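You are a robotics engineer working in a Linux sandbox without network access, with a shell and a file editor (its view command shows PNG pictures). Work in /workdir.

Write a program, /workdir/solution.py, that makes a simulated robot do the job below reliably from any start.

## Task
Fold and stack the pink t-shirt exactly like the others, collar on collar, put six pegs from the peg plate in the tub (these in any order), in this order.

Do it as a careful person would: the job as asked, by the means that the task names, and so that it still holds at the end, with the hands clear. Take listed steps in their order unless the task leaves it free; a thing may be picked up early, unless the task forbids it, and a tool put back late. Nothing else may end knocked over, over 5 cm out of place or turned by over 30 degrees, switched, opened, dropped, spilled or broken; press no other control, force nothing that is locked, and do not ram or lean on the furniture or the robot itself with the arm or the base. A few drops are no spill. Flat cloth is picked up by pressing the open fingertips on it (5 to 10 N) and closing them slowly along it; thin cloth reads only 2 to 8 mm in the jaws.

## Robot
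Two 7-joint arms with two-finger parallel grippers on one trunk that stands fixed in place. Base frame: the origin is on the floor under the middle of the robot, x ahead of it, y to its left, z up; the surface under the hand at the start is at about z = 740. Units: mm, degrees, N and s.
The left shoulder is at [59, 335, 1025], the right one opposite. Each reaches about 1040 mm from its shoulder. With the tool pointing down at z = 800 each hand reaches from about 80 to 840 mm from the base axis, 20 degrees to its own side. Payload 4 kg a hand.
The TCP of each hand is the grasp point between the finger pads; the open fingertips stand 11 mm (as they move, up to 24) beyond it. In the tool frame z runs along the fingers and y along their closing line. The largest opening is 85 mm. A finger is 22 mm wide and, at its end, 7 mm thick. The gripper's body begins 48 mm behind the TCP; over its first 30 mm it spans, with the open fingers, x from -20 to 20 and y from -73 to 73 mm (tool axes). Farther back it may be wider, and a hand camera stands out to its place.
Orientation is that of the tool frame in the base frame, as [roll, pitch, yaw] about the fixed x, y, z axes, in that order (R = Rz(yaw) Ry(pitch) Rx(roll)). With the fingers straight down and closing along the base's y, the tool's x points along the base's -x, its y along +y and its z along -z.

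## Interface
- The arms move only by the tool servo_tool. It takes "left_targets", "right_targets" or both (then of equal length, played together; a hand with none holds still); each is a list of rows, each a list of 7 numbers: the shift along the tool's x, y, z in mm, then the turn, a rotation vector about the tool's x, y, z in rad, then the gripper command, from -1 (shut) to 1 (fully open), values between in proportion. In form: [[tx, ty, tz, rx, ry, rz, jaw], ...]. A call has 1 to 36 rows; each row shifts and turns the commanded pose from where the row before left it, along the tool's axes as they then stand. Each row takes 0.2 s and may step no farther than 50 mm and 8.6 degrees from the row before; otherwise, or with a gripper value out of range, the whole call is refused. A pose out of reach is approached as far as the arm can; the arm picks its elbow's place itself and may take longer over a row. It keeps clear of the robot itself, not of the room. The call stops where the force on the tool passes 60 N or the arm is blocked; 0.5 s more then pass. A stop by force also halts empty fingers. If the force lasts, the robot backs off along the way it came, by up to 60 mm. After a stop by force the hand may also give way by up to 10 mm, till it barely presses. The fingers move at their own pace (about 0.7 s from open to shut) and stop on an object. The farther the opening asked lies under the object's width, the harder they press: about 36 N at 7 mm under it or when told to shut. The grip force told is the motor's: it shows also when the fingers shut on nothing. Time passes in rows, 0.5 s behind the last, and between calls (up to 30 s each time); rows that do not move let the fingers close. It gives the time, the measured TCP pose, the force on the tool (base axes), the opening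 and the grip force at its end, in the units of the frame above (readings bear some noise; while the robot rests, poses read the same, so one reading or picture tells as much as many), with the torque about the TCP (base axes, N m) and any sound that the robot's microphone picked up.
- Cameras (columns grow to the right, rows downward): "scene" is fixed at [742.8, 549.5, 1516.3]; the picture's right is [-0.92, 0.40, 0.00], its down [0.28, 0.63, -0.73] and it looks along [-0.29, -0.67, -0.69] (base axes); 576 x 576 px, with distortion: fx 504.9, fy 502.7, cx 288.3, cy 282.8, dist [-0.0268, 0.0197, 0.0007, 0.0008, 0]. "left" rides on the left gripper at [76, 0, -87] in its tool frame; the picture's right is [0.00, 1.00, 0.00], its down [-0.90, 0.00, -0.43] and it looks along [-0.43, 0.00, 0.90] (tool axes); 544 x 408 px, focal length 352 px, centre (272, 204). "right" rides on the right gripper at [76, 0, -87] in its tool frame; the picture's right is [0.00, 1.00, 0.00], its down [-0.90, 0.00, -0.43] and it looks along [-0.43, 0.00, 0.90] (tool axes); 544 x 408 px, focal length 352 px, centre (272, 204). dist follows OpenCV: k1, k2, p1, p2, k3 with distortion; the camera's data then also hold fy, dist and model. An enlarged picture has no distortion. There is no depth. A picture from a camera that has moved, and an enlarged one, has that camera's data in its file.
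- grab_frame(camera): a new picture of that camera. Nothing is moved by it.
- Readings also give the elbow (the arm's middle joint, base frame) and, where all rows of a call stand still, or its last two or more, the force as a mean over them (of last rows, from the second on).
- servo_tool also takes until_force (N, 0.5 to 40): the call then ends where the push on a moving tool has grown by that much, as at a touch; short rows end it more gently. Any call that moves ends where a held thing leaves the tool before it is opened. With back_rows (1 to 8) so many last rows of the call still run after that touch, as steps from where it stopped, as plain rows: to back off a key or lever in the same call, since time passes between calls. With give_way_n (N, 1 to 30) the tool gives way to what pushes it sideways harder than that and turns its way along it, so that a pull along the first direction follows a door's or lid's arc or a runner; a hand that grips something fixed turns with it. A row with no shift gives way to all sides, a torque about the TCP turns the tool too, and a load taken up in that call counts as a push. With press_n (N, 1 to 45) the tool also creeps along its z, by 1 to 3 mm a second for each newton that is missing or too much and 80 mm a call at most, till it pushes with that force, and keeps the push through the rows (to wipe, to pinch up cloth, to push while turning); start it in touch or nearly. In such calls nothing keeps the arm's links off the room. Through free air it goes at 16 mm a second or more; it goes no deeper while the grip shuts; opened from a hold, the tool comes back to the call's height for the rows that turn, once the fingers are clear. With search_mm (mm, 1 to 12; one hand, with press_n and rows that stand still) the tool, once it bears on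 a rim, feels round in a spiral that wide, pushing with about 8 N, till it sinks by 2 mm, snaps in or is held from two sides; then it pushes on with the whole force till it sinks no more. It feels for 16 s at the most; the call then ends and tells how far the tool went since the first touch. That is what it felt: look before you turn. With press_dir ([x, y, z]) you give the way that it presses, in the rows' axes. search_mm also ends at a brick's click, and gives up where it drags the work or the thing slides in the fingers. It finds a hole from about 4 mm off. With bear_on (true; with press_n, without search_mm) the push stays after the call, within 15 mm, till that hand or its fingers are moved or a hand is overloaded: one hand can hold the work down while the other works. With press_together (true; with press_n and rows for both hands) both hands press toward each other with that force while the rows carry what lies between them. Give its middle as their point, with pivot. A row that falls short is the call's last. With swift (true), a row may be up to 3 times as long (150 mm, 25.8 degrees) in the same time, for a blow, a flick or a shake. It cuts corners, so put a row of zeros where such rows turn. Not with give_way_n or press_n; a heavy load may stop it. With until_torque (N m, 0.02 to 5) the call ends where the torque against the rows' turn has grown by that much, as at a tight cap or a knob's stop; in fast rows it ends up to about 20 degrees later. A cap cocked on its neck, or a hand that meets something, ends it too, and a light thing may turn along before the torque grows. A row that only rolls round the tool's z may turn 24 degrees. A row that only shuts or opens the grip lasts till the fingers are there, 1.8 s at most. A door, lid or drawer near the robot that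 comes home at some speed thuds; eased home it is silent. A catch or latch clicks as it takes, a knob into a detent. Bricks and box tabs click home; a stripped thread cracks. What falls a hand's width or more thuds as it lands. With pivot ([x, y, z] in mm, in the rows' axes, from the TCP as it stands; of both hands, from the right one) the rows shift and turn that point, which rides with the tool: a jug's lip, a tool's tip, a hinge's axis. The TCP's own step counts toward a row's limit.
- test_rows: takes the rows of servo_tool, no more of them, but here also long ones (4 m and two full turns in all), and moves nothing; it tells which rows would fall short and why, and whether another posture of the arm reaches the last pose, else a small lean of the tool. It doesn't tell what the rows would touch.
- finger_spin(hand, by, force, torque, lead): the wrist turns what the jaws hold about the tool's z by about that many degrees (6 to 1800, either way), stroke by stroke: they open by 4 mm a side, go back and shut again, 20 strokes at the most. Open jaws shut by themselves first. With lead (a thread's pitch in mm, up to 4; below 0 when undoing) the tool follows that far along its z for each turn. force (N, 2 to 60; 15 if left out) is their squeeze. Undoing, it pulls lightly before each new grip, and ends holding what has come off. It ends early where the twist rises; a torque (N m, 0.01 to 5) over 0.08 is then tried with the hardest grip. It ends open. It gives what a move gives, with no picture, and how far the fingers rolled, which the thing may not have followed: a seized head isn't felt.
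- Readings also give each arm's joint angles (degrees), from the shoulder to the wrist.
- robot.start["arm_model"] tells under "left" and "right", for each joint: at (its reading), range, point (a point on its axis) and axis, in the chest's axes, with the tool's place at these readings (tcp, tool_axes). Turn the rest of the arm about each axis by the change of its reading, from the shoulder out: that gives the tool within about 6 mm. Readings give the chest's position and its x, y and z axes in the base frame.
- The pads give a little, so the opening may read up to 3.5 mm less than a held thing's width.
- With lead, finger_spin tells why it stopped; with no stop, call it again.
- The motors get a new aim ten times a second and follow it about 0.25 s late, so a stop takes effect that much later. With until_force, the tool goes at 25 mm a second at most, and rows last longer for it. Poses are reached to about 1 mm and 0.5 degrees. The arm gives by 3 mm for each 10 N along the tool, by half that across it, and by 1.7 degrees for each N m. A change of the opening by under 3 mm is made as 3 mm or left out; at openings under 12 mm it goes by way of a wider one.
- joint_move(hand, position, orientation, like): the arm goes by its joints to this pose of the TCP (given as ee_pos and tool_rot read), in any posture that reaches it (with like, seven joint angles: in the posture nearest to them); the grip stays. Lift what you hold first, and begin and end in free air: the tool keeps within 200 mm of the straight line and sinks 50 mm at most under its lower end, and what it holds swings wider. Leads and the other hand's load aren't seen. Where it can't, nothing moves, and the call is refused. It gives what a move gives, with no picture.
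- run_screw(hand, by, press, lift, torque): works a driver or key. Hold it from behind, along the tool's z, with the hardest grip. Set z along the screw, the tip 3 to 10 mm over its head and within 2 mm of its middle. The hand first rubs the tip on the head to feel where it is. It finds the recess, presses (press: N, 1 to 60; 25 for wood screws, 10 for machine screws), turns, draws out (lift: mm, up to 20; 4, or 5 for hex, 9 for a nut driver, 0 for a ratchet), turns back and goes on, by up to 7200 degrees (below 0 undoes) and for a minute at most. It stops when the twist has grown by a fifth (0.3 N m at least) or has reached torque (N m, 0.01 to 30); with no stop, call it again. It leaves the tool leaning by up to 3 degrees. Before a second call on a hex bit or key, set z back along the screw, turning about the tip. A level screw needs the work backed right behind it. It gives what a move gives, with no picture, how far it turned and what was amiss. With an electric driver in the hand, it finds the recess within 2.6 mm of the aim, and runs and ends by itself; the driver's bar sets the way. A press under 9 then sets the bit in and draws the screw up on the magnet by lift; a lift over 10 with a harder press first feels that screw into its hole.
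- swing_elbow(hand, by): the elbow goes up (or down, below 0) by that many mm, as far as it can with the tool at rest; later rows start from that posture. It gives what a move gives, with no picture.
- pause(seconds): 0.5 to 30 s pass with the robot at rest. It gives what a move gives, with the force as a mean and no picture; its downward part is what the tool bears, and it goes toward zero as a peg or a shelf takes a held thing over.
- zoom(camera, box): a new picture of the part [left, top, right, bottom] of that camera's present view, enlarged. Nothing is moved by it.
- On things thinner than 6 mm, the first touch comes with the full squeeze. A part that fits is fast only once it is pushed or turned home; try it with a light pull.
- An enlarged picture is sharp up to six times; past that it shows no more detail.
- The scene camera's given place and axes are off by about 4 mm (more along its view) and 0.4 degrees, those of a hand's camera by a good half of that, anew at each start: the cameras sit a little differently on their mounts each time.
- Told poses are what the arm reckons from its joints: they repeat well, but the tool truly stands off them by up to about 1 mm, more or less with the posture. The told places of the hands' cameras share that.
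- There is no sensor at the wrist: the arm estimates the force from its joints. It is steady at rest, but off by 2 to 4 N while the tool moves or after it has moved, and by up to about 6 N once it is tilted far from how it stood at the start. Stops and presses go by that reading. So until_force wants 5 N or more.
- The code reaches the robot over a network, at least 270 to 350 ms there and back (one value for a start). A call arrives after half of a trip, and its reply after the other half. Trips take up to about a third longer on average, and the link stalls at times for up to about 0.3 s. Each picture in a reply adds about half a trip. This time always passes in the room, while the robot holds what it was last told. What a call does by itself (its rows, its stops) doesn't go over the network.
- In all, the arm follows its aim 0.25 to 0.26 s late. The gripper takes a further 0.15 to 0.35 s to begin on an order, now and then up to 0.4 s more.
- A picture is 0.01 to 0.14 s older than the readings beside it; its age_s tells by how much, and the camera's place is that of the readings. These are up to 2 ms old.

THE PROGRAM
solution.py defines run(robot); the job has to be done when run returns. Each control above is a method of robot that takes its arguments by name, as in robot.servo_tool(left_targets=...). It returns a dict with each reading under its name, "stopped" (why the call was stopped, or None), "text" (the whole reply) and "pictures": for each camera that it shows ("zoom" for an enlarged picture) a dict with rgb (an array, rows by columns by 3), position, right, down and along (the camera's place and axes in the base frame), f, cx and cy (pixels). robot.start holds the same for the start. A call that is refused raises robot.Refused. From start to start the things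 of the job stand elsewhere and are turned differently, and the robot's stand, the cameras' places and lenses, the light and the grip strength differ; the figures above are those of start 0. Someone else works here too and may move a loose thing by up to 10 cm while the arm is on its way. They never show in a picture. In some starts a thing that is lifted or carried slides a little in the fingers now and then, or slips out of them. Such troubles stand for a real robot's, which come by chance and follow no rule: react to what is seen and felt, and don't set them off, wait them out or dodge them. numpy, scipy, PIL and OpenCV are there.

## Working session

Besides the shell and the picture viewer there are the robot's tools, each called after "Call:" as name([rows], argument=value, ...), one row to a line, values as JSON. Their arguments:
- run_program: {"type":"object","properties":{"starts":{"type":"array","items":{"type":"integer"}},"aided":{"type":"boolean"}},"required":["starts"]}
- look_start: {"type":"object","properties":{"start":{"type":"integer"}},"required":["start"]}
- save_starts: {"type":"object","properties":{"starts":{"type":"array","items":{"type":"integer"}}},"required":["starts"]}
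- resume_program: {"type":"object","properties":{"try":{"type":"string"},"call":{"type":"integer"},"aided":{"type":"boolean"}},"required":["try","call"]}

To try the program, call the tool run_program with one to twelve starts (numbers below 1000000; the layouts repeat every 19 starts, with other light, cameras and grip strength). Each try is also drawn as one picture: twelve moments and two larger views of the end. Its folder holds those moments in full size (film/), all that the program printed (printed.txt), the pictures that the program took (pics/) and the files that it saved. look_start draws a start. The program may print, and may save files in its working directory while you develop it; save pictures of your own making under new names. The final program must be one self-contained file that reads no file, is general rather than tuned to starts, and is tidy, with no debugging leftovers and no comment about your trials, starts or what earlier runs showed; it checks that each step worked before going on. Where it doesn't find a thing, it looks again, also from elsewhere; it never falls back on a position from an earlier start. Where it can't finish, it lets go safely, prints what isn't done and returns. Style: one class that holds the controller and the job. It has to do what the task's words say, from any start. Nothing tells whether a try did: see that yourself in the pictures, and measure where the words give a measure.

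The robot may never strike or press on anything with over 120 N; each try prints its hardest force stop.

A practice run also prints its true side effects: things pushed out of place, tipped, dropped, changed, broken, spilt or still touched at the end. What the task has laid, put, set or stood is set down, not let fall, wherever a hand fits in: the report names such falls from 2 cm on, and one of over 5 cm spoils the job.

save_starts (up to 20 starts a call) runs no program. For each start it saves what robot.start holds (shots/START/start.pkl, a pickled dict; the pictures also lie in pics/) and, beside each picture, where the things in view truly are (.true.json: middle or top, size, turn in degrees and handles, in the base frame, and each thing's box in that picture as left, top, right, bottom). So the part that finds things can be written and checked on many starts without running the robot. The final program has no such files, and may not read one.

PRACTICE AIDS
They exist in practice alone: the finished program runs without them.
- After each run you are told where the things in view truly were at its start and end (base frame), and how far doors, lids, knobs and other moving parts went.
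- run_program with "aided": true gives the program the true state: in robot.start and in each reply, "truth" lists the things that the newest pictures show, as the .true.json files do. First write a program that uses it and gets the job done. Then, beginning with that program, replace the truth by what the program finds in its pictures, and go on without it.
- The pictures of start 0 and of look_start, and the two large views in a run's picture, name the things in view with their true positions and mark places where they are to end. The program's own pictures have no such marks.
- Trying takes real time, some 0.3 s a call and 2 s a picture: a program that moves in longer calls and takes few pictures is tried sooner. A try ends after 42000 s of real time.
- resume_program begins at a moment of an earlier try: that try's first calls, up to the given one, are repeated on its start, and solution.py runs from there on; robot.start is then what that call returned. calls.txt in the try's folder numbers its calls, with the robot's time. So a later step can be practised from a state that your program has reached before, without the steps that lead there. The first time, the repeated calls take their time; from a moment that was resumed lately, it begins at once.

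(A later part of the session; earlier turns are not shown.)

Call:
run_program(starts=[1041,1018,1051,1011,1047,1013,1094,1048,1065,1021])

```text
start 1041: the program ran to its end; ended at 514 s after 206 calls; force stops 0; side effects: none; picture: runs/049_start1041/film.png
truly, at the start (base frame, mm): pink t-shirt middle [903.0, 108.0, 772.0], its own corners (two of the hem, then the upper outer ends) [[982.0, 100.0, 741.0], [909.0, 104.0, 741.0], [870.0, 214.0, 741.0], [944.0, 23.0, 741.0]], the middle of its top edge [823.0, 144.0, 745.0], 21% lying open; peg middle [420.0, 172.0, 752.0], turned 41.0 degrees; tub top [690.0, 128.0, 744.0], turned -9.0 degrees; peg middle [524.0, 62.0, 752.0], turned 46.0 degrees; peg middle [472.0, 117.0, 752.0], turned 43.0 degrees; peg middle [388.0, 195.0, 752.0], turned -137.0 degrees; peg middle [492.0, 84.0, 752.0], turned -140.0 degrees; peg middle [440.0, 139.0, 752.0], turned -133.0 degrees; grooved post middle [650.0, 415.0, 829.0], turned -90.0 degrees; top frame middle [450.0, 420.0, 745.0], turned -90.0 degrees; grooved post middle [650.0, 465.0, 829.0], turned -90.0 degrees; corner knob middle [570.0, 410.0, 752.0], turned -90.0 degrees; grooved post middle [650.0, 515.0, 829.0], turned -90.0 degrees; corner knob middle [570.0, 465.0, 752.0], turned -90.0 degrees; peg plate middle [456.0, 128.0, 745.0], turned 43.0 degrees; corner knob middle [570.0, 520.0, 752.0], turned -90.0 degrees
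truly, at the end (base frame, mm): pink t-shirt middle [496.0, -594.0, 800.0], its own corners (two of the hem, then the upper outer ends) [[570.0, -519.0, 792.0], [566.0, -626.0, 788.0], [559.0, -586.0, 805.0], [540.0, -637.0, 804.0]], the middle of its top edge [623.0, -579.0, 787.0], 29% lying open; peg middle [684.0, 113.0, 752.0], turned -53.0 degrees; tub top [688.0, 119.0, 744.0], turned -8.0 degrees; peg middle [703.0, 130.0, 753.0], turned 126.0 degrees; peg middle [692.0, 103.0, 768.0], turned 13.0 degrees; peg middle [690.0, 122.0, 769.0], turned -170.0 degrees; peg middle [679.0, 107.0, 784.0], turned -55.0 degrees; peg middle [694.0, 121.0, 785.0], turned 128.0 degrees; peg plate middle [456.0, 128.0, 745.0], turned 43.0 degrees

start 1018: the program ran to its end; ended at 1031 s after 399 calls; force stops 0; side effects: none; picture: runs/049_start1018/film.png
truly, at the start (base frame, mm): pink t-shirt middle [843.0, -286.0, 772.0], its own corners (two of the hem, then the upper outer ends) [[919.0, -264.0, 741.0], [851.0, -288.0, 741.0], [772.0, -202.0, 741.0], [915.0, -349.0, 741.0]], the middle of its top edge [757.0, -284.0, 745.0], 20% lying open; peg middle [405.0, -319.0, 752.0], turned 13.0 degrees; tub top [636.0, -279.0, 744.0], turned -5.0 degrees; peg middle [391.0, -244.0, 752.0], turned 10.0 degrees; peg middle [362.0, -133.0, 752.0], turned -170.0 degrees; peg middle [376.0, -208.0, 752.0], turned -166.0 degrees; peg middle [390.0, -283.0, 752.0], turned -173.0 degrees; peg middle [377.0, -169.0, 752.0], turned 8.0 degrees; top frame middle [400.0, 70.0, 745.0], turned -90.0 degrees; grooved post middle [600.0, 65.0, 829.0], turned -90.0 degrees; corner knob middle [520.0, 60.0, 752.0], turned -90.0 degrees; grooved post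 middle [600.0, 115.0, 829.0], turned -90.0 degrees; corner knob middle [520.0, 115.0, 752.0], turned -90.0 degrees; corner knob middle [520.0, 170.0, 752.0], turned -90.0 degrees; peg plate middle [384.0, -226.0, 745.0], turned 10.0 degrees; tub middle [636.0, -279.0, 778.0], turned -5.0 degrees
truly, at the end (base frame, mm): pink t-shirt middle [449.0, -905.0, 801.0], its own corners (two of the hem, then the upper outer ends) [[499.0, -820.0, 795.0], [532.0, -937.0, 794.0], [507.0, -867.0, 802.0], [505.0, -900.0, 790.0]], the middle of its top edge [558.0, -856.0, 787.0], 28% lying open; peg middle [640.0, -296.0, 752.0], turned -29.0 degrees; tub top [641.0, -286.0, 744.0], turned -5.0 degrees; peg middle [645.0, -276.0, 752.0], turned 149.0 degrees; peg middle [649.0, -293.0, 768.0], turned 40.0 degrees; peg middle [634.0, -280.0, 768.0], turned -134.0 degrees; peg middle [637.0, -300.0, 784.0], turned -30.0 degrees; peg middle [645.0, -275.0, 784.0], turned 147.0 degrees; grooved post middle [600.0, 165.0, 829.0], turned -90.0 degrees; grooved post middle [600.0, 115.0, 829.0], turned -90.0 degrees; peg plate middle [384.0, -226.0, 745.0], turned 10.0 degrees; corner knob middle [520.0, 170.0, 752.0], turned -90.0 degrees; grooved post middle [600.0, 65.0, 829.0], turned -90.0 degrees; corner knob middle [520.0, 115.0, 752.0], turned -90.0 degrees

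start 1051: the program ran to its end; ended at 556 s after 245 calls; force stops 0; side effects: none; picture: runs/049_start1051/film.png
truly, at the start (base frame, mm): pink t-shirt middle [934.0, -155.0, 772.0], its own corners (two of the hem, then the upper outer ends) [[1012.0, -140.0, 741.0], [941.0, -158.0, 741.0], [872.0, -64.0, 741.0], [999.0, -224.0, 741.0]], the middle of its top edge [848.0, -144.0, 745.0], 21% lying open; peg middle [468.0, -137.0, 752.0], turned -1.0 degrees; peg middle [461.0, -213.0, 752.0], turned -5.0 degrees; peg middle [456.0, -174.0, 752.0], turned 173.0 degrees; peg middle [475.0, -61.0, 752.0], turned -8.0 degrees; peg middle [470.0, -23.0, 752.0], turned 178.0 degrees; peg middle [463.0, -98.0, 752.0], turned 175.0 degrees; grooved post middle [700.0, 165.0, 829.0], turned -90.0 degrees; grooved post middle [700.0, 215.0, 829.0], turned -90.0 degrees; top frame middle [500.0, 170.0, 745.0], turned -90.0 degrees; corner knob middle [620.0, 160.0, 752.0], turned -90.0 degrees; corner knob middle [620.0, 215.0, 752.0], turned -90.0 degrees; grooved post middle [700.0, 265.0, 829.0], turned -90.0 degrees; corner knob middle [620.0, 270.0, 752.0], turned -90.0 degrees; peg plate middle [465.0, -118.0, 745.0], turned 175.0 degrees
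truly, at the end (base frame, mm): pink t-shirt middle [574.0, -801.0, 802.0], its own corners (two of the hem, then the upper outer ends) [[640.0, -775.0, 787.0], [580.0, -822.0, 798.0], [580.0, -840.0, 821.0], [626.0, -824.0, 793.0]], the middle of its top edge [703.0, -839.0, 772.0], 29% lying open; peg middle [744.0, -208.0, 752.0], turned -26.0 degrees; peg middle [749.0, -185.0, 753.0], turned 158.0 degrees; peg middle [754.0, -210.0, 768.0], turned 42.0 degrees; peg middle [739.0, -199.0, 769.0], turned -141.0 degrees; peg middle [738.0, -217.0, 784.0], turned -22.0 degrees; peg middle [746.0, -194.0, 786.0], turned 156.0 degrees; peg plate middle [465.0, -118.0, 745.0], turned 175.0 degrees; grooved post middle [700.0, 265.0, 829.0], turned -90.0 degrees

start 1011: the program ran to its end; ended at 1758 s after 613 calls; force stops 0; side effects: none; picture: runs/049_start1011/film.png
truly, at the start (base frame, mm): pink t-shirt middle [737.0, 227.0, 772.0], its own corners (two of the hem, then the upper outer ends) [[816.0, 216.0, 741.0], [743.0, 222.0, 741.0], [708.0, 333.0, 741.0], [776.0, 140.0, 741.0]], the middle of its top edge [659.0, 265.0, 745.0], 21% lying open; peg middle [352.0, 322.0, 752.0], turned 167.0 degrees; tub top [537.0, 312.0, 744.0], turned -1.0 degrees; peg middle [335.0, 248.0, 752.0], turned 171.0 degrees; peg middle [318.0, 174.0, 752.0], turned 164.0 degrees; peg middle [334.0, 209.0, 752.0], turned -13.0 degrees; peg middle [351.0, 283.0, 752.0], turned -15.0 degrees; peg middle [317.0, 135.0, 752.0], turned -10.0 degrees; grooved post middle [500.0, 565.0, 829.0], turned -90.0 degrees; grooved post middle [500.0, 615.0, 829.0], turned -90.0 degrees; grooved post middle [500.0, 665.0, 829.0], turned -90.0 degrees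; corner knob middle [420.0, 560.0, 752.0], turned -90.0 degrees; corner knob middle [420.0, 615.0, 752.0], turned -90.0 degrees; corner knob middle [420.0, 670.0, 752.0], turned -90.0 degrees; top frame middle [300.0, 570.0, 745.0], turned -90.0 degrees; peg plate middle [335.0, 228.0, 745.0], turned -13.0 degrees
truly, at the end (base frame, mm): pink t-shirt middle [358.0, -442.0, 803.0], its own corners (two of the hem, then the upper outer ends) [[387.0, -411.0, 800.0], [415.0, -472.0, 792.0], [424.0, -417.0, 804.0], [416.0, -470.0, 805.0]], the middle of its top edge [477.0, -428.0, 787.0], 26% lying open; peg middle [533.0, 295.0, 752.0], turned -39.0 degrees; tub top [537.0, 304.0, 744.0], turned -1.0 degrees; peg middle [546.0, 312.0, 753.0], turned 150.0 degrees; peg middle [546.0, 290.0, 768.0], turned 29.0 degrees; peg middle [535.0, 304.0, 770.0], turned -151.0 degrees; peg middle [529.0, 288.0, 785.0], turned -32.0 degrees; peg middle [544.0, 309.0, 787.0], turned 140.0 degrees; peg plate middle [331.0, 237.0, 745.0], turned -14.0 degrees; folded blue t-shirt middle [366.0, -440.0, 775.0], turned -82.0 degrees; folded yellow t-shirt middle [378.0, -429.0, 754.0], turned -84.0 degrees; clothes tray middle [371.0, -435.0, 746.0], turned -83.0 degrees

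start 1047: the program ran to its end; ended at 1518 s after 554 calls; force stops 0; side effects: none; picture: runs/049_start1047/film.png
truly, at the start (base frame, mm): pink t-shirt middle [784.0, 12.0, 772.0], its own corners (two of the hem, then the upper outer ends) [[863.0, 19.0, 741.0], [791.0, 9.0, 741.0], [732.0, 109.0, 741.0], [842.0, -63.0, 741.0]], the middle of its top edge [700.0, 32.0, 745.0], 21% lying open; peg middle [317.0, -100.0, 752.0], turned -17.0 degrees; tub top [597.0, 16.0, 744.0], turned 7.0 degrees; peg middle [348.0, 10.0, 752.0], turned 164.0 degrees; peg middle [374.0, 81.0, 752.0], turned 160.0 degrees; peg middle [323.0, -62.0, 752.0], turned 157.0 degrees; peg middle [343.0, -29.0, 752.0], turned -20.0 degrees; peg middle [368.0, 43.0, 752.0], turned -22.0 degrees; grooved post middle [550.0, 315.0, 829.0], turned -90.0 degrees; grooved post middle [550.0, 365.0, 829.0], turned -90.0 degrees; corner knob middle [470.0, 310.0, 752.0], turned -90.0 degrees; tub middle [597.0, 16.0, 778.0], turned 7.0 degrees; top frame middle [350.0, 320.0, 745.0], turned -90.0 degrees; grooved post middle [550.0, 415.0, 829.0], turned -90.0 degrees; peg plate middle [346.0, -10.0, 745.0], turned -20.0 degrees; corner knob middle [470.0, 365.0, 752.0], turned -90.0 degrees
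truly, at the end (base frame, mm): pink t-shirt middle [427.0, -652.0, 803.0], its own corners (two of the hem, then the upper outer ends) [[502.0, -639.0, 798.0], [465.0, -697.0, 788.0], [498.0, -686.0, 799.0], [453.0, -702.0, 801.0]], the middle of its top edge [542.0, -710.0, 787.0], 28% lying open; peg middle [582.0, 0.0, 752.0], turned -67.0 degrees; tub top [588.0, 7.0, 744.0], turned 5.0 degrees; peg middle [598.0, 14.0, 753.0], turned 116.0 degrees; peg middle [589.0, -7.0, 768.0], turned -3.0 degrees; peg middle [595.0, 12.0, 769.0], turned 178.0 degrees; peg middle [307.0, -88.0, 752.0], turned -8.0 degrees; peg middle [317.0, -55.0, 752.0], turned 155.0 degrees
Not done: putting the pegs in the tub (peg number 5 was not found)

start 1013: the program ran to its end; ended at 2235 s after 823 calls; force stops 0; side effects: none; picture: runs/049_start1013/film.png
truly, at the start (base frame, mm): pink t-shirt middle [934.0, -155.0, 772.0], its own corners (two of the hem, then the upper outer ends) [[1012.0, -140.0, 741.0], [941.0, -158.0, 741.0], [872.0, -64.0, 741.0], [999.0, -224.0, 741.0]], the middle of its top edge [848.0, -144.0, 745.0], 21% lying open; peg middle [468.0, -137.0, 752.0], turned -1.0 degrees; peg middle [461.0, -213.0, 752.0], turned -5.0 degrees; peg middle [456.0, -174.0, 752.0], turned 173.0 degrees; peg middle [475.0, -61.0, 752.0], turned -8.0 degrees; peg middle [470.0, -23.0, 752.0], turned 178.0 degrees; peg middle [463.0, -98.0, 752.0], turned 175.0 degrees; top frame middle [500.0, 170.0, 745.0], turned -90.0 degrees; grooved post middle [700.0, 165.0, 829.0], turned -90.0 degrees; corner knob middle [620.0, 160.0, 752.0], turned -90.0 degrees; peg plate middle [465.0, -118.0, 745.0], turned 175.0 degrees; grooved post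 middle [700.0, 215.0, 829.0], turned -90.0 degrees; corner knob middle [620.0, 215.0, 752.0], turned -90.0 degrees; grooved post middle [700.0, 265.0, 829.0], turned -90.0 degrees; corner knob middle [620.0, 270.0, 752.0], turned -90.0 degrees
truly, at the end (base frame, mm): pink t-shirt middle [560.0, -785.0, 799.0], its own corners (two of the hem, then the upper outer ends) [[671.0, -698.0, 767.0], [554.0, -864.0, 797.0], [640.0, -795.0, 788.0], [604.0, -793.0, 788.0]], the middle of its top edge [674.0, -841.0, 772.0], 32% lying open; peg middle [742.0, -178.0, 753.0], turned 174.0 degrees; peg middle [751.0, -205.0, 768.0], turned 41.0 degrees; peg middle [740.0, -189.0, 769.0], turned -139.0 degrees; peg middle [737.0, -212.0, 785.0], turned -15.0 degrees; peg middle [745.0, -187.0, 786.0], turned 154.0 degrees; peg plate middle [465.0, -112.0, 745.0], turned 175.0 degrees; grooved post middle [700.0, 265.0, 829.0], turned -90.0 degrees

start 1094: the program ran to its end; ended at 1438 s after 481 calls; force stops 0; side effects: none; picture: runs/049_start1094/film.png
truly, at the start (base frame, mm): pink t-shirt middle [843.0, -286.0, 772.0], its own corners (two of the hem, then the upper outer ends) [[919.0, -264.0, 741.0], [851.0, -288.0, 741.0], [772.0, -202.0, 741.0], [915.0, -349.0, 741.0]], the middle of its top edge [757.0, -284.0, 745.0], 20% lying open; peg middle [405.0, -319.0, 752.0], turned 13.0 degrees; tub top [636.0, -279.0, 744.0], turned -5.0 degrees; peg middle [391.0, -244.0, 752.0], turned 10.0 degrees; peg middle [362.0, -133.0, 752.0], turned -170.0 degrees; peg middle [376.0, -208.0, 752.0], turned -166.0 degrees; peg middle [390.0, -283.0, 752.0], turned -173.0 degrees; peg middle [377.0, -169.0, 752.0], turned 8.0 degrees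; top frame middle [400.0, 70.0, 745.0], turned -90.0 degrees; grooved post middle [600.0, 65.0, 829.0], turned -90.0 degrees; corner knob middle [520.0, 60.0, 752.0], turned -90.0 degrees; grooved post middle [600.0, 115.0, 829.0], turned -90.0 degrees; corner knob middle [520.0, 115.0, 752.0], turned -90.0 degrees; peg plate middle [384.0, -226.0, 745.0], turned 10.0 degrees; grooved post middle [600.0, 165.0, 829.0], turned -90.0 degrees; corner knob middle [520.0, 170.0, 752.0], turned -90.0 degrees
truly, at the end (base frame, mm): pink t-shirt middle [508.0, -550.0, 745.0], its own corners (two of the hem, then the upper outer ends) [[351.0, -730.0, 754.0], [301.0, -480.0, 754.0], [595.0, -369.0, 772.0], [680.0, -690.0, 758.0]], the middle of its top edge [699.0, -496.0, 746.0], 89% lying open; peg middle [405.0, -319.0, 752.0], turned 13.0 degrees; tub top [636.0, -279.0, 744.0], turned -5.0 degrees; peg middle [391.0, -244.0, 752.0], turned 10.0 degrees; peg middle [362.0, -133.0, 752.0], turned -170.0 degrees; peg middle [376.0, -208.0, 752.0], turned -166.0 degrees; peg middle [390.0, -283.0, 752.0], turned -173.0 degrees; peg middle [377.0, -169.0, 752.0], turned 8.0 degrees; grooved post middle [600.0, 165.0, 829.0], turned -90.0 degrees
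Not done: folding and stacking the pink shirt, putting the pegs in the tub (the shirt would not lie flat)

start 1048: the program ran to its end; ended at 515 s after 205 calls; force stops 0; side effects: none; picture: runs/049_start1048/film.png
truly, at the start (base frame, mm): pink t-shirt middle [829.0, 50.0, 772.0], its own corners (two of the hem, then the upper outer ends) [[908.0, 52.0, 741.0], [835.0, 46.0, 741.0], [783.0, 150.0, 741.0], [881.0, -29.0, 741.0]], the middle of its top edge [746.0, 75.0, 745.0], 20% lying open; peg middle [448.0, -13.0, 752.0], turned 7.0 degrees; peg middle [452.0, -89.0, 752.0], turned 3.0 degrees; peg middle [434.0, 101.0, 752.0], turned -174.0 degrees; peg middle [438.0, 25.0, 752.0], turned -177.0 degrees; peg middle [442.0, -51.0, 752.0], turned -179.0 degrees; peg middle [444.0, 63.0, 752.0], turned 0.0 degrees; grooved post middle [600.0, 365.0, 829.0], turned -90.0 degrees; grooved post middle [600.0, 415.0, 829.0], turned -90.0 degrees; corner knob middle [520.0, 360.0, 752.0], turned -90.0 degrees; top frame middle [400.0, 370.0, 745.0], turned -90.0 degrees; corner knob middle [520.0, 415.0, 752.0], turned -90.0 degrees; grooved post middle [600.0, 465.0, 829.0], turned -90.0 degrees; tub middle [640.0, 89.0, 778.0], turned 2.0 degrees; corner knob middle [520.0, 470.0, 752.0], turned -90.0 degrees; peg plate middle [443.0, 6.0, 745.0], turned -177.0 degrees
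truly, at the end (base frame, mm): pink t-shirt middle [467.0, -648.0, 802.0], its own corners (two of the hem, then the upper outer ends) [[533.0, -649.0, 796.0], [524.0, -713.0, 793.0], [512.0, -601.0, 810.0], [501.0, -688.0, 806.0]], the middle of its top edge [591.0, -675.0, 787.0], 28% lying open; peg middle [636.0, 84.0, 752.0], turned -57.0 degrees; tub top [646.0, 92.0, 744.0], turned 1.0 degrees; peg middle [653.0, 95.0, 752.0], turned 120.0 degrees; peg middle [649.0, 84.0, 768.0], turned 15.0 degrees; peg middle [643.0, 108.0, 768.0], turned -167.0 degrees; peg middle [641.0, 86.0, 784.0], turned -56.0 degrees; peg middle [658.0, 97.0, 784.0], turned 117.0 degrees; peg plate middle [444.0, 0.0, 745.0], turned -177.0 degrees; folded yellow t-shirt middle [494.0, -657.0, 754.0], turned -103.0 degrees; clothes tray middle [490.0, -652.0, 746.0], turned -102.0 degrees

start 1065: the program ran to its end; ended at 521 s after 213 calls; force stops 0; side effects: none; picture: runs/049_start1065/film.png
truly, at the start (base frame, mm): pink t-shirt middle [765.0, -65.0, 772.0], its own corners (two of the hem, then the upper outer ends) [[844.0, -64.0, 741.0], [771.0, -69.0, 741.0], [719.0, 36.0, 741.0], [817.0, -144.0, 741.0]], the middle of its top edge [682.0, -39.0, 745.0], 21% lying open; peg middle [393.0, -45.0, 752.0], turned -165.0 degrees; tub top [590.0, -16.0, 744.0], turned -11.0 degrees; peg middle [389.0, -6.0, 752.0], turned 18.0 degrees; peg middle [412.0, -79.0, 752.0], turned 21.0 degrees; peg middle [365.0, 66.0, 752.0], turned 16.0 degrees; peg middle [345.0, 100.0, 752.0], turned -162.0 degrees; peg middle [369.0, 27.0, 752.0], turned -158.0 degrees; grooved post middle [550.0, 315.0, 829.0], turned -90.0 degrees; grooved post middle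 [550.0, 365.0, 829.0], turned -90.0 degrees; corner knob middle [470.0, 310.0, 752.0], turned -90.0 degrees; grooved post middle [550.0, 415.0, 829.0], turned -90.0 degrees; tub middle [590.0, -16.0, 778.0], turned -11.0 degrees; corner knob middle [470.0, 365.0, 752.0], turned -90.0 degrees; top frame middle [350.0, 320.0, 745.0], turned -90.0 degrees; peg plate middle [379.0, 10.0, 745.0], turned 18.0 degrees
truly, at the end (base frame, mm): pink t-shirt middle [421.0, -704.0, 802.0], its own corners (two of the hem, then the upper outer ends) [[491.0, -680.0, 793.0], [485.0, -745.0, 793.0], [486.0, -684.0, 808.0], [462.0, -755.0, 809.0]], the middle of its top edge [546.0, -726.0, 788.0], 27% lying open; peg middle [598.0, -27.0, 752.0], turned -3.0 degrees; tub top [594.0, -20.0, 744.0], turned -10.0 degrees; peg middle [594.0, -1.0, 753.0], turned -180.0 degrees; peg middle [609.0, -29.0, 768.0], turned 60.0 degrees; peg middle [591.0, -24.0, 768.0], turned -125.0 degrees; peg middle [598.0, -35.0, 784.0], turned -3.0 degrees; peg middle [596.0, -9.0, 785.0], turned 173.0 degrees; grooved post middle [550.0, 415.0, 829.0], turned -90.0 degrees; grooved post middle [550.0, 365.0, 829.0], turned -90.0 degrees; peg plate middle [379.0, 11.0, 745.0], turned 18.0 degrees; corner knob middle [470.0, 420.0, 752.0], turned -90.0 degrees

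start 1021: the program ran to its end; ended at 505 s after 208 calls; force stops 0; side effects: none; picture: runs/049_start1021/film.png
truly, at the start (base frame, mm): pink t-shirt middle [864.0, 110.0, 772.0], its own corners (two of the hem, then the upper outer ends) [[943.0, 112.0, 741.0], [870.0, 106.0, 741.0], [818.0, 210.0, 741.0], [916.0, 31.0, 741.0]], the middle of its top edge [781.0, 135.0, 745.0], 20% lying open; peg middle [497.0, 196.0, 752.0], turned 135.0 degrees; tub top [646.0, 44.0, 744.0], turned -8.0 degrees; peg middle [443.0, 142.0, 752.0], turned 139.0 degrees; peg middle [389.0, 88.0, 752.0], turned 132.0 degrees; peg middle [368.0, 56.0, 752.0], turned -42.0 degrees; peg middle [422.0, 109.0, 752.0], turned -45.0 degrees; peg middle [475.0, 163.0, 752.0], turned -47.0 degrees; grooved post middle [600.0, 415.0, 829.0], turned -90.0 degrees; grooved post middle [600.0, 465.0, 829.0], turned -90.0 degrees; corner knob middle [520.0, 410.0, 752.0], turned -90.0 degrees; top frame middle [400.0, 420.0, 745.0], turned -90.0 degrees; grooved post middle [600.0, 515.0, 829.0], turned -90.0 degrees; corner knob middle [520.0, 465.0, 752.0], turned -90.0 degrees; tub middle [646.0, 44.0, 778.0], turned -8.0 degrees; peg plate middle [432.0, 126.0, 745.0], turned -45.0 degrees
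truly, at the end (base frame, mm): pink t-shirt middle [437.0, -631.0, 800.0], its own corners (two of the hem, then the upper outer ends) [[517.0, -619.0, 787.0], [487.0, -669.0, 799.0], [481.0, -601.0, 816.0], [451.0, -683.0, 799.0]], the middle of its top edge [561.0, -647.0, 787.0], 29% lying open; peg middle [637.0, 32.0, 752.0], turned -64.0 degrees; tub top [642.0, 36.0, 744.0], turned -11.0 degrees; peg middle [652.0, 44.0, 753.0], turned 119.0 degrees; peg middle [645.0, 21.0, 768.0], turned 1.0 degrees; peg middle [648.0, 40.0, 769.0], turned -178.0 degrees; peg middle [626.0, 23.0, 785.0], turned -51.0 degrees; peg middle [652.0, 40.0, 785.0], turned 115.0 degrees; peg plate middle [432.0, 126.0, 745.0], turned -45.0 degrees
```

```bash
cd /workdir && cp tmp/final_v5.py solution.py; for s in 1041 1018 1051 1011 1047 1013 1094 1048 1065 1021; do echo "== $s"; grep -E "^> (fit|packet|transfer|stacked|collar|NEAT|FORCED|draw|untangle)|RELEASE|Mishap|Undone|Miss" runs/049_start$s/log.txt | grep -v "raise\|File" | cut -c1-150 | awk '{printf "%s\n",$0}' | head -70; done
```

```text
== 1041
> fit [-509 -10 -179] 28 26 116 hem 313 6
> fit [-10 3 -2] 10 5 8 hem 417 66
> packet [678 -199 174] [186 224] in frame [-92 -2] [99 225]
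> packet [678 -199 174] [187 224] in frame [-92 -2] [99 226]
> transfer [[70 90] [-69 92]] turn 17 stray -0.13
> stacked [473 -431 -169] [[3 8] [-0.81 4]]
> collar -4 tab 5
> NEAT True 2
> stacked [513 -594 4] [[6 8] [-4 5]]
> collar -8 tab 3
> NEAT True 10
== 1018
> fit [-568 -128 -187] 35 33 128 hem 304 4
> fit [-16 13 1.05] 11 5 4 hem 323 46
> packet [603 -501 197] [215 230] in frame [-96 3] [122 233]
> fit [-9 114 60] 117 127 58 hem 184 18
> untangle [[1 0.20] [1 0.20]] [214 20]
> fit [-626 -16 -204] 85 70 171 hem 267 46
> untangle [[0.20 -1] [1 0.55]] [359 106]
> untangle [[0.20 -1] [1 0.55]] [356 106]
> fit [-597 -156 -174] 88 87 171 hem 290 22
RELEASE 4, in move
<run_path>.Mishap: a place was out of reach
> fit [-600 -154 -175] 88 86 174 hem 292 21
> untangle [[0.20 -1] [1 0.55]] [331 38]
> fit [-530 -165 -186] 69 78 116 hem 237 16
> untangle [[1 0.20] [1 0.20]] [424 53]
> fit [-632 -31 -212] 85 78 199 hem 282 28
> untangle [[1 0.55] [0.20 -1]] [420 74]
> fit [-476 -142 -179] 23 25 82 hem 306 16
> fit [-55 -12 -4] 18 23 6 hem 374 60
> fit [-561 -126 -185] 37 35 138 hem 311 10
> fit [-3 -27 -6] 7 4 7 hem 357 55
> packet [626 -544 187] [189 218] in frame [-93 3] [100 221]
> packet [627 -544 187] [189 218] in frame [-93 2] [100 221]
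> transfer [[73 93] [-69 92]] turn 4 stray 0.68
> stacked [355 -552 -169] [[8 6] [-0.84 -12]]
> collar -4 tab 3
> NEAT True 2
> stacked [469 -902 24] [[9 8] [-2 -11]]
> collar -5 tab 4
> NEAT True 10
== 1051
> fit [-535 -107 -186] 29 27 114 hem 312 7
> fit [-24 -2 -1.04] 11 5 3 hem 341 54
> packet [699 -428 195] [181 233] in frame [-99 0.39] [81 235]
> packet [700 -428 195] [181 234] in frame [-100 -0.49] [81 234]
> transfer [[65 101] [-61 93]] turn -4 stray -4
> stacked [436 -548 -169] [[3 6] [-8 25]]
> collar -2 tab 3
> NEAT True 2
> stacked [577 -804 -17] [[3 5] [-9 22]]
> collar -0.47 tab 2
> NEAT True 10
== 1011
> fit [-155 -221 -77] 34 31 43 hem 310 6
> fit [-27 22 1.43] 8 6 6 hem 345 53
> fit [-548 -50 -182] 36 34 132 hem 307 8
> fit [-28 15 2] 11 6 3 hem 369 61
> packet [507 -53 187] [170 228] in frame [-82 2] [89 230]
> packet [507 -53 188] [171 228] in frame [-82 1.33] [90 230]
> transfer [[62 97] [-55 89]] turn 14 stray -11
> stacked [396 -436 -158] [[-0.64 1.37] [-2 16]]
> collar -0.70 tab 7
> NEAT True 2
> FORCED
RELEASE Traceback (most recent call last):
<run_path>.Undone: the shirt does not lie neatly on the pile
> fit [-282 85 -172] 160 169 95 hem 111 12
> untangle [[1 0.20] [1 0.20]] [190 60]
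> fit [-443 7 176] 45 38 9 hem 165 5
> untangle [[1 0.55] [0.20 -1]] [339 117]
> fit [-186 -6 -6] 89 117 11 hem 242 20
> untangle [[1 0.20] [1 0.20]] [446 46]
> fit [-177 213 47] 78 81 116 hem 59 13
> untangle [[1 0.55] [0.20 -1]] [420 44]
> fit [-252 245 86] 21 15 12 hem 331 44
> untangle [[0.20 -1] [1 0.55]] [418 63]
> fit [-141 -21 -14] 82 101 11 hem 249 12
> untangle [[0.20 -1] [1 0.55]] [366 34]
> fit [-153 -12 6] 95 114 20 hem 22 3
> untangle [[0.20 -1] [1 0.55]] [379 35]
> fit [-180 260 85] 56 46 133 hem 131 4
> untangle [[1 0.55] [0.20 -1]] [337 20]
> fit [-516 -8 170] 46 43 149 hem 299 6
> fit [-30 -8 -2] 9 5 3 hem 344 54
> fit [-557 -41 -176] 37 35 131 hem 301 11
> fit [-35 30 5] 11 9 4 hem 383 64
> fit [-552 -51 -175] 35 34 127 hem 298 9
> fit [-34 30 6] 8 5 1.37 hem 294 26
> packet [504 -77 191] [165 231] in frame [-113 5] [52 236]
> packet [504 -78 190] [165 232] in frame [-113 5] [51 236]
> transfer [[60 94] [-55 89]] turn 13 stray -12
> stacked [386 -440 -156] [[-7 -2] [-8 30]]
> NEAT False 2
RELEASE Traceback (most recent call last):
<run_path>.Undone: the shirt does not lie neatly on the pile
> fit [-286 21 -150] 156 168 64 hem 102 18
> untangle [[1 0.20] [1 0.20]] [190 44]
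> fit [-95 140 39] 67 73 139 hem 319 39
> untangle [[1 0.55] [0.20 -1]] [405 41]
> fit [-82 -149 -61] 43 38 20 hem 313 35
> untangle [[1 0.55] [0.20 -1]] [377 31]
> fit [-158 59 23] 79 92 6 hem 123 9
> untangle [[1 0.55] [0.20 -1]] [395 45]
> fit [-100 -186 -63] 47 46 27 hem 278 13
> fit [-23 14 3] 10 7 8 hem 385 63
> packet [511 -62 190] [175 224] in frame [-87 6] [91 233]
> packet [511 -61 190] [175 224] in frame [-87 7] [91 233]
> transfer [[58 96] [-59 90]] turn 13 stray -1.32
> stacked [396 -438 -157] [[-2 -2] [-4 7]]
> collar 6 tab 4
> NEAT True 2
> stacked [364 -443 10] [[0.04 -1.34] [-6 8]]
> collar 6 tab 4
> NEAT True 10
== 1047
> fit [-37 -4 0.32] 31 24 30 hem 311 7
> fit [-19 -17 -5] 4 4 4 hem 386 63
RELEASE cent call last):
<run_path>.Miss: a corner of the hem did not stay folded
> fit [-106 -204 -44] 41 33 5 hem 204 18
> untangle [[1 0.20] [1 0.20]] [453 104]
> fit [-318 -211 -112] 44 29 10 hem 228 13
> untangle [[0.20 -1] [1 0.55]] [371 27]
> fit [-512 -9 173] 38 40 142 hem 289 7
> fit [-26 -27 -1.45] 7 5 4 hem 417 72
> fit [-538 19 -182] 29 30 120 hem 294 4
> fit [-19 8 1.24] 8 5 2 hem 378 65
> packet [558 -319 186] [189 225] in frame [-111 9] [79 236]
> packet [558 -318 186] [189 225] in frame [-111 9] [80 237]
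> transfer [[71 94] [-71 93]] turn 5 stray -6
> stacked [388 -577 -169] [[-7 9] [0.52 -0.08]]
> collar 12 tab 3
> NEAT True 2
> FORCED
RELEASE Traceback (most recent call last):
<run_path>.Undone: the shirt does not lie neatly on the pile
> fit [-236 93 -178] 163 175 83 hem 137 19
> untangle [[1 0.20] [1 0.20]] [177 70]
> fit [-92 -132 -34] 48 44 27 hem 211 9
> untangle [[1 0.55] [0.20 -1]] [279 96]
> fit [-152 60 19] 85 100 5 hem 155 17
> untangle [[1 0.55] [0.20 -1]] [406 53]
> fit [-586 64 -187] 86 80 206 hem 311 43
> untangle [[1 0.55] [0.20 -1]] [348 34]
> fit [-550 -36 -166] 89 102 185 hem 336 48
> untangle [[1 0.55] [0.20 -1]] [396 28]
> fit [-100 195 48] 81 78 176 hem 298 31
> untangle [[1 0.55] [0.20 -1]] [364 43]
> fit [-204 -23 -2] 110 140 10 hem 151 20
> untangle [[0.20 -1] [1 0.55]] [393 37]
> untangle [[1 0.55] [0.20 -1]] [386 33]
> fit [-191 51 5] 95 123 14 hem 297 18
> fit [-203 194 72] 21 24 4 hem 104 8
> untangle [[1 0.55] [0.20 -1]] [376 47]
> fit [-478 12 -183] 37 36 132 hem 307 10
> fit [-23 11 2] 8 5 10 hem 408 66
> fit [-262 245 92] 32 29 37 hem 310 8
> fit [-24 23 -0.24] 9 3 4 hem 411 65
> packet [551 -302 181] [184 227] in frame [-102 7] [83 236]
> packet [551 -301 182] [185 227] in frame [-103 7] [83 236]
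> transfer [[67 97] [-69 88]] turn -1.47 stray -4
> stacked [399 -531 -180] [[-5 6] [-4 10]]
> collar 9 tab 3
> NEAT True 2
> stacked [440 -661 -24] [[-2 6] [-9 11]]
> collar 8 tab 3
> NEAT True 10
RELEASE Traceback (most recent call last):
<run_path>.Mishap: peg number 5 was not found
== 1013
> fit [-555 -71 -179] 25 22 90 hem 309 5
> fit [-19 3 -1.36] 6 5 4 hem 457 82
> packet [689 -445 190] [195 229] in frame [-101 0.96] [96 234]
> packet [688 -446 189] [195 228] in frame [-101 3] [95 235]
> transfer [[76 95] [-74 95]] turn 2 stray -3
> stacked [431 -549 -169] [[2 4] [10 15]]
> collar 3 tab 8
> NEAT True 2
> FORCED
RELEASE Traceback (most recent call last):
<run_path>.Undone: the shirt does not lie neatly on the pile
> fit [-272 -23 -145] 154 170 65 hem 177 40
> untangle [[1 0.20] [1 0.20]] [197 54]
> fit [-326 -163 -103] 85 101 5 hem 64 8
> untangle [[1 0.55] [0.20 -1]] [245 63]
> fit [-165 154 57] 51 41 9 hem 342 33
> untangle [[1 0.20] [1 0.20]] [431 63]
> fit [-517 106 135] 64 65 56 hem 343 23
> untangle [[1 0.55] [0.20 -1]] [390 51]
> fit [-175 194 62] 50 43 24 hem 326 35
> untangle [[0.20 -1] [1 0.55]] [414 56]
> fit [-550 -77 -167] 53 55 170 hem 193 14
> untangle [[1 0.55] [0.20 -1]] [396 49]
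> fit [-499 -61 -177] 34 32 117 hem 287 19
> fit [-77 65 7] 27 23 5 hem 308 44
> untangle [[1 0.20] [1 0.20]] [451 152]
> fit [-554 -48 -174] 50 53 151 hem 224 12
> untangle [[1 0.55] [0.20 -1]] [378 51]
> fit [-212 -284 -92] 36 30 108 hem 291 10
> fit [-67 74 5] 20 18 4 hem 340 47
> fit [-620 -51 -178] 43 39 135 hem 303 10
> fit [-12 -8 -2] 9 7 14 hem 424 72
> packet [696 -453 183] [187 222] in frame [-84 5] [102 228]
> packet [696 -452 183] [186 221] in frame [-84 6] [102 228]
> transfer [[72 92] [-69 92]] turn 18 stray 4
> stacked [432 -584 -158] [[11 -10] [9 25]]
> collar -32 tab 13
> NEAT False 2
RELEASE Traceback (most recent call last):
<run_path>.Undone: the shirt does not lie neatly on the pile
> fit [-296 -69 -218] 157 168 78 hem 154 28
> untangle [[1 0.20] [1 0.20]] [148 55]
> fit [-270 -140 -89] 64 80 11 hem 150 6
> untangle [[1 0.55] [0.20 -1]] [249 84]
> fit [-594 -166 -150] 82 67 196 hem 289 22
> fit [-284 199 81] 13 9 5 hem 336 32
> untangle [[1 0.20] [1 0.20]] [430 93]
> fit [-414 226 96] 45 34 32 hem 349 35
> untangle [[0.20 -1] [1 0.55]] [414 52]
> fit [-567 -109 -164] 58 58 174 hem 224 14
> untangle [[1 0.55] [0.20 -1]] [386 51]
> fit [-521 -49 -179] 33 30 125 hem 308 5
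> fit [-291 158 111] 90 108 108 hem 109 41
> untangle [[1 0.55] [0.20 -1]] [240 39]
> fit [-208 -29 -14] 84 103 10 hem 7 1.28
> untangle [[1 0.20] [1 0.20]] [421 61]
> fit [-81 -152 -32] 71 68 126 hem 134 9
> untangle [[0.20 -1] [1 0.55]] [364 44]
> fit [-523 52 152] 53 57 110 hem 288 25
> untangle [[1 0.55] [0.20 -1]] [414 69]
> fit [-97 56 12] 55 51 18 hem 181 9
> untangle [[0.20 -1] [1 0.55]] [367 30]
> fit [-541 -30 -174] 36 36 129 hem 309 13
> fit [-25 -17 -1.48] 10 6 8 hem 381 62
> fit [-537 36 160] 20 20 60 hem 253 10
> untangle [[1 0.20] [1 0.20]] [420 81]
> fit [-506 24 -187] 48 52 65 hem 301 7
> fit [-18 -27 -5] 4 2 4 hem 450 74
> packet [698 -479 180] [179 225] in frame [-98 -3] [84 226]
> packet [698 -478 179] [180 225] in frame [-98 -3] [85 225]
== 1094
> fit [-557 -100 -187] 29 27 112 hem 307 3
> fit [-39 17 0.11] 6 7 8 hem 305 41
> fit [-577 -143 -176] 41 37 137 hem 301 7
> fit [-30 15 -0.11] 11 5 2 hem 400 64
> packet [581 -510 198] [189 230] in frame [-87 9] [105 239]
> packet [581 -510 198] [190 230] in frame [-87 8] [105 239]
> transfer [[68 98] [-68 96]] turn 3 stray -15
> stacked [324 -617 -158] [[9 -7] [9 17]]
> collar -35 tab 9
> NEAT False 2
RELEASE Traceback (most recent call last):
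<run_path>.Undone: the shirt does not lie neatly on the pile
> fit [-290 -351 -148] 138 116 247 hem 162 16
> untangle [[1 0.20] [1 0.20]] [186 59]
> fit [-499 -220 -164] 98 97 102 hem 220 12
> untangle [[1 0.55] [0.20 -1]] [270 83]
> fit [-187 218 54] 72 65 181 hem 99 11
> untangle [[1 0.55] [0.20 -1]] [386 113]
> fit [-194 147 54] 39 35 6 hem 293 19
> fit [-327 140 86] 25 17 21 hem 336 31
> untangle [[1 0.20] [1 0.20]] [423 87]
> fit [-372 -271 -113] 42 29 21 hem 336 21
> fit [-282 147 77] 10 10 6 hem 335 27
> untangle [[0.20 -1] [1 0.55]] [385 58]
> fit [-240 -282 -99] 50 42 71 hem 223 14
> untangle [[1 0.55] [0.20 -1]] [402 20]
> fit [-519 -84 -185] 35 31 113 hem 310 5
> fit [-39 -4 -8] 19 16 23 hem 309 46
> fit [-346 152 86] 46 40 9 hem 299 6
> fit [-17 -46 -6] 6 5 9 hem 374 58
> fit [-241 -145 -76] 81 102 39 hem 181 40
> untangle [[1 0.20] [1 0.20]] [252 71]
> fit [-241 177 63] 44 52 69 hem 171 2
> untangle [[0.20 -1] [1 0.55]] [358 38]
> fit [-203 -61 -18] 72 87 33 hem 245 16
> untangle [[0.20 -1] [1 0.55]] [408 59]
> fit [-195 168 66] 35 32 53 hem 324 45
> untangle [[1 0.55] [0.20 -1]] [404 88]
> fit [-532 -93 -189] 49 51 153 hem 218 11
> untangle [[0.20 -1] [1 0.55]] [381 38]
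> fit [-545 -119 -175] 39 38 138 hem 297 10
> fit [-24 -40 -4] 10 6 8 hem 389 58
> fit [-154 97 24] 42 34 6 hem 263 24
> untangle [[0.20 -1] [1 0.55]] [303 70]
> fit [-600 -119 -182] 67 67 204 hem 224 11
> untangle [[0.20 -1] [1 0.55]] [393 40]
> fit [-503 -126 -180] 36 33 128 hem 308 10
> fit [-53 7 2] 17 15 9 hem 378 60
> fit [-339 137 83] 43 37 8 hem 302 7
RELEASE Traceback (most recent call last):
<run_path>.Mishap: the shirt would not lie flat
== 1048
> fit [-186 224 79] 31 29 63 hem 309 6
> fit [-14 -5 -0.68] 5 4 3 hem 460 82
> packet [610 -308 183] [189 220] in frame [-105 9] [85 230]
> packet [609 -308 183] [188 220] in frame [-104 10] [84 231]
> transfer [[70 88] [-70 93]] turn -2 stray 5
> stacked [399 -541 -179] [[2 3] [1.24 4]]
> collar 0.03 tab 1.01
> NEAT True 2
> stacked [484 -655 -10] [[4 4] [-2 2]]
> collar -1.30 tab 2
> NEAT True 10
== 1065
> fit [-67 -59 -14] 39 34 9 hem 311 7
> fit [-10 22 3] 6 3 2 hem 440 74
> packet [554 -318 182] [177 220] in frame [-90 8] [88 227]
> packet [554 -318 183] [178 219] in frame [-90 8] [88 228]
> transfer [[66 94] [-65 88]] turn -2 stray -6
> stacked [399 -537 -179] [[-13 4] [-2 3]]
> collar 7 tab 4
> NEAT True 2
> stacked [435 -701 -8] [[-11 4] [-3 4]]
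> collar 5 tab 5
> NEAT True 10
== 1021
> fit [-528 -18 -183] 30 27 107 hem 311 8
> fit [-6 4 -1.41] 8 6 7 hem 395 67
> packet [609 -263 179] [196 216] in frame [-87 7] [110 224]
> packet [609 -262 180] [196 217] in frame [-87 6] [110 224]
> transfer [[74 88] [-74 91]] turn 12 stray -6
> stacked [425 -510 -169] [[-2 4] [1.49 -5]]
> collar -7 tab 2
> NEAT True 2
> stacked [460 -632 -13] [[-0.98 4] [2 -4]]
> collar -9 tab 3
> NEAT True 10
```

```bash
cd /workdir && tail -45 runs/049_start1047/log.txt | cut -c1-190; ls runs/049_start1047 | tail -30; cat mont.py; cat tmp/fin2.py
```

```text
523 7265 t1459.5 se do_pegs.put_peg      |l 588 8 917 F 0 0 0 o17.6 J 26 -12 9 -40 
524 PIC p72_do_pegs 
> tub [590 4] layer 1
525 7268 t1461.7 se do_pegs.put_peg      |l 589 14 816 F 0 1 2 o17.6 J 26 -11 10 -40 
526 7270 t1463.5 se do_pegs.put_peg      |l 589 13 803 F 0 0 2 o17.6 J 26 -10 10 -40 stopped in row 3 (left hand): the force on the tool changed by as much as was asked; the commanded p
527 7273 t1466.4 se do_pegs.put_peg      |l 589 14 933 F 0 0 0 o24.6 J 26 -11 8 -38 
528 7273 t1467.5 se do_pegs.see_pegs.alone |l 589 14 932 F 0 0 1 o24.6 J 26 -11 8 -38 |r 433 -460 1153 F 1 1 -1 o85.0 J -56 -28 -11 29 
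529 7275 t1469.9 se do_pegs.see_pegs.alone |l 312 29 1156 F 1 2 0 o85.0 J 49 -17 20 -67 |r 433 -472 1153 F 1 0 -2 o85.0 J -57 -27 -11 31 
530 PIC p73_do_pegs 
> pegs 0 left
531 7276 t1471.5 se do_pegs.search.sweep.alone |l 313 28 1155 F 1 2 0 o85.0 J 49 -17 20 -67 |r 433 -472 1153 F 2 0 -1 o85.0 J -57 -27 -11 31 
532 7278 t1474.2 se do_pegs.search.sweep.alone |l 431 259 1153 F 1 1 0 o85.0 J 27 10 7 -17 |r 476 -250 1310 F 0 0 -1 o85.0 J -51 -50 -8 -2 
533 7280 t1477.6 jo do_pegs.search.sweep.alone.straighte.swing |r 476 -250 1309 F -1 2 -1 o85.0 J -2 -17 8 -15 
534 PIC p74_do_pegs 
535 7282 t1480.1 se do_pegs.search.sweep.alone |l 431 260 1153 F 1 1 0 o85.0 J 27 11 7 -17 |r 476 -250 1309 F -1 2 -1 o85.0 J -2 -17 8 -15 
536 7284 t1483.1 se do_pegs.search.sweep.alone |l 431 260 1153 F 2 3 0 o85.0 J 27 11 7 -17 |r 476 -549 1309 F 0 2 0 o85.0 J -20 26 -27 42 
537 PIC p75_do_pegs 
538 7286 t1485.5 se do_pegs.search.sweep.alone |l 431 260 1153 F 2 3 0 o85.0 J 27 11 7 -17 |r 475 -550 1309 F 0 2 0 o85.0 J -20 26 -27 43 
539 7287 t1487.3 se do_pegs.search.sweep.alone |l 431 261 1153 F 1 1 -1 o85.0 J 27 11 7 -17 |r 476 -748 1309 F 1 2 -1 o85.0 J -52 30 -53 54 
540 7289 t1490.7 jo do_pegs.search.sweep.alone.straighte.swing |r 475 -748 1310 F 0 2 -1 o85.0 J -66 -18 -20 46 
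541 PIC p76_do_pegs 
542 7291 t1492.4 se do_pegs.search.sweep.alone |l 431 260 1153 F 2 1 0 o85.0 J 27 11 7 -17 |r 475 -748 1310 F 0 2 -1 o85.0 J -66 -18 -20 46 
543 7293 t1496.2 se do_pegs.search.sweep.alone |l 474 250 1310 F 1 3 0 o85.0 J 27 6 14 -20 |r 432 -260 1153 F 0 2 -2 o85.0 J -50 -53 -5 -4 
544 7296 t1500.4 jo do_pegs.search.sweep.alone.straighte.swing |r 432 -260 1153 F 1 0 -1 o85.0 J 0 -13 3 -13 
545 PIC p77_do_pegs 
546 7298 t1502.1 se do_pegs.search.sweep.alone |l 474 250 1310 F 2 1 0 o85.0 J 27 6 14 -20 |r 432 -260 1153 F 1 0 -1 o85.0 J 0 -13 3 -13 
547 7300 t1505.1 se do_pegs.search.sweep.alone |l 474 550 1309 F 2 2 0 o85.0 J 11 60 -29 45 |r 432 -260 1153 F -1 0 -1 o85.0 J 0 -13 3 -13 
548 7303 t1510.6 jo do_pegs.search.sweep.alone.straighte.swing |l 475 550 1309 F 2 2 -1 o85.0 J -59 -17 -23 40 
549 PIC p78_do_pegs 
550 7304 t1512.3 se do_pegs.search.sweep.alone |l 475 550 1309 F 2 2 -1 o85.0 J -59 -17 -23 40 |r 432 -260 1153 F 0 1 -1 o85.0 J 0 -13 3 -13 
551 7305 t1514.3 se do_pegs.search.sweep.alone |l 475 761 1308 F 1 2 0 o85.0 J -70 -18 -25 49 |r 432 -260 1153 F 1 1 -2 o85.0 J 0 -13 3 -13 
552 PIC p79_do_pegs 
RELEASE Traceback (most recent call last):
  File "solution.py", line 1377, in run
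    steps[name]()
    ~~~~~~~~~~~^^
  File "solution.py", line 1357, in do_pegs
    row = self.search(lambda picture: self.loose_pegs(picture, tub) or None, f"peg number {count + 1}")[0][:2]
          ~~~~~~~~~~~^^^^^^^^^^^^^^^^^^^^^^^^^^^^^^^^^^^^^^^^^^^^^^^^^^^^^^^^^^^^^^^^^^^^^^^^^^^^^^^^^^
  File "solution.py", line 612, in search
    raise Mishap(f"{what} was not found")
<run_path>.Mishap: peg number 5 was not found

553 7308 t1517.8 se release.let_go       |l 474 760 1372 F 0 3 -1 o30.4 J -73 -20 -29 49 |r 432 -260 1217 F 0 1 -1 o29.6 J 0 -13 3 -13 
554 PIC p80_dev 
p54_fold.pkl
p55_fold.pkl
p56_fold.pkl
p57_stack.pkl
p58_stack.pkl
p59_stack.pkl
p60_stack.pkl
p61_stack.pkl
p62_stack.pkl
p63_do_pegs.pkl
p64_do_pegs.pkl
p65_do_pegs.pkl
p66_do_pegs.pkl
p67_do_pegs.pkl
p68_do_pegs.pkl
p69_do_pegs.pkl
p70_do_pegs.pkl
p71_do_pegs.pkl
p72_do_pegs.pkl
p73_do_pegs.pkl
p74_do_pegs.pkl
p75_do_pegs.pkl
p76_do_pegs.pkl
p77_do_pegs.pkl
p78_do_pegs.pkl
p79_do_pegs.pkl
p80_dev.pkl
pics
printed.txt
solution.py
import sys,cv2,numpy as np,glob,os
def mont(files,out,cols=2,w=None):
    ims=[cv2.imread(f) for f in files]
    if w: ims=[cv2.resize(i,(w,int(i.shape[0]*w/i.shape[1])),interpolation=cv2.INTER_AREA) for i in ims]
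    for f,i in zip(files,ims): cv2.putText(i,os.path.basename(f)[:-4],(4,16),0,.5,(0,255,255),1)
    W=max(i.shape[1] for i in ims); rows=[]
    for k in range(0,len(ims),cols):
        H=max(i.shape[0] for i in ims[k:k+cols]); r=np.zeros((H,W*cols,3),np.uint8)
        for j,i in enumerate(ims[k:k+cols]): r[:i.shape[0],j*W:j*W+i.shape[1]]=i
        rows.append(r)
    cv2.imwrite(out,np.vstack(rows))
if __name__=='__main__':
    run=sys.argv[1]
    run=sorted(glob.glob('runs/*'))[-1] if run=='last' else glob.glob(f'runs/{run}*')[0]
    fs=[f for n in sys.argv[4:] for f in sorted(glob.glob(f'{run}/{n}.png'))]
    mont(fs,'tmp/v.png',int(sys.argv[2]),int(sys.argv[3])); print(run,len(fs))
# fin2.py RUN [starts]: judge runs of the final file from pics/
import sys,glob,os; sys.path.insert(0,'/workdir')
from mm import *
from vis import loadpic
import job as J
run=sys.argv[1]; cols=[]; N=int(os.environ.get('N',300))
for r in sorted(glob.glob(f'runs/{run}_start*'),key=lambda r:int(r.split('start')[1])):
    s=r.split('start')[1]
    if sys.argv[2:] and s not in sys.argv[2:]: continue
    piles=[]; stacks=[]; flat=[]
    for f in sorted(glob.glob(r+'/pics/*.json')):
        if 'scene' in f or '/000_' in f or 'true' in f: continue
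        p=loadpic(f[:-5]); p={k:(np.array(v) if isinstance(v,list) else v) for k,v in p.items()}
        fr,whole=J.find_pile(p)
        if fr is not None and whole:
            t=J.find_tray(p,fr)
            if t is not None and p['position'][2]<1330: piles.append((fr,t,f)); stacks=[]
            continue
        ring=J.find_pink(p,J.PILE_TOP+18)
        if ring is not None and piles:
            c,w,l,a=J.box(ring)
            for turn in (piles[0][1][2],):
                t=J.find_tray(p,np.r_[c,turn])
                if t is not None and J.norm(t[:2]-c)<60 and abs(J.wrap(t[2]-turn))<40 and p['position'][2]<1400: stacks.append((p,t,ring,f)); break
    if not stacks: print(s,'no stack'); continue
    fr,t0,_=piles[-1]; p,t,ring,f=stacks[-1]
    pile=np.r_[J.place(t,J.local(t0,fr[:2])),fr[2]+t[2]-t0[2]]
    o=J.local(pile,ring); b=np.array([-o.min(0),o.max(0)])-(J.PILE_WIDTH/2,J.PILE_LENGTH/2)
    home=piles[0][1]
    print(s,f[-14:-5],'beyond sides',b[:,0].round(),'fold/collar',b[:,1].round(),'size',np.ptp(o,axis=0).round(),'turn',round(J.wrap(J.box(ring)[3]-pile[2],90)),'tray off',np.r_[t[:2]-home[:2],J.wrap(t[2]-home[2])].round(),'pile in tray',J.local(piles[0][1],piles[0][0][:2]).round(),J.local(t0,fr[:2]).round())
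    im=fortho(p,pile+[0,0,180],-160,160,-160,160,.5,804); cv2.rectangle(im,(131,91),(509,549),(0,255,0),1); im=cv2.resize(im,(N,N),interpolation=cv2.INTER_AREA)
    cv2.putText(im,s,(2,14),0,.5,(0,255,255),1); cols.append(im)
P=int(os.environ.get('PER',4))
while len(cols)%P and len(cols)>P: cols.append(cols[0]*0)
cv2.imwrite('tmp/v.png',np.vstack([np.hstack(cols[i:i+P]) for i in range(0,len(cols),P)]))
```

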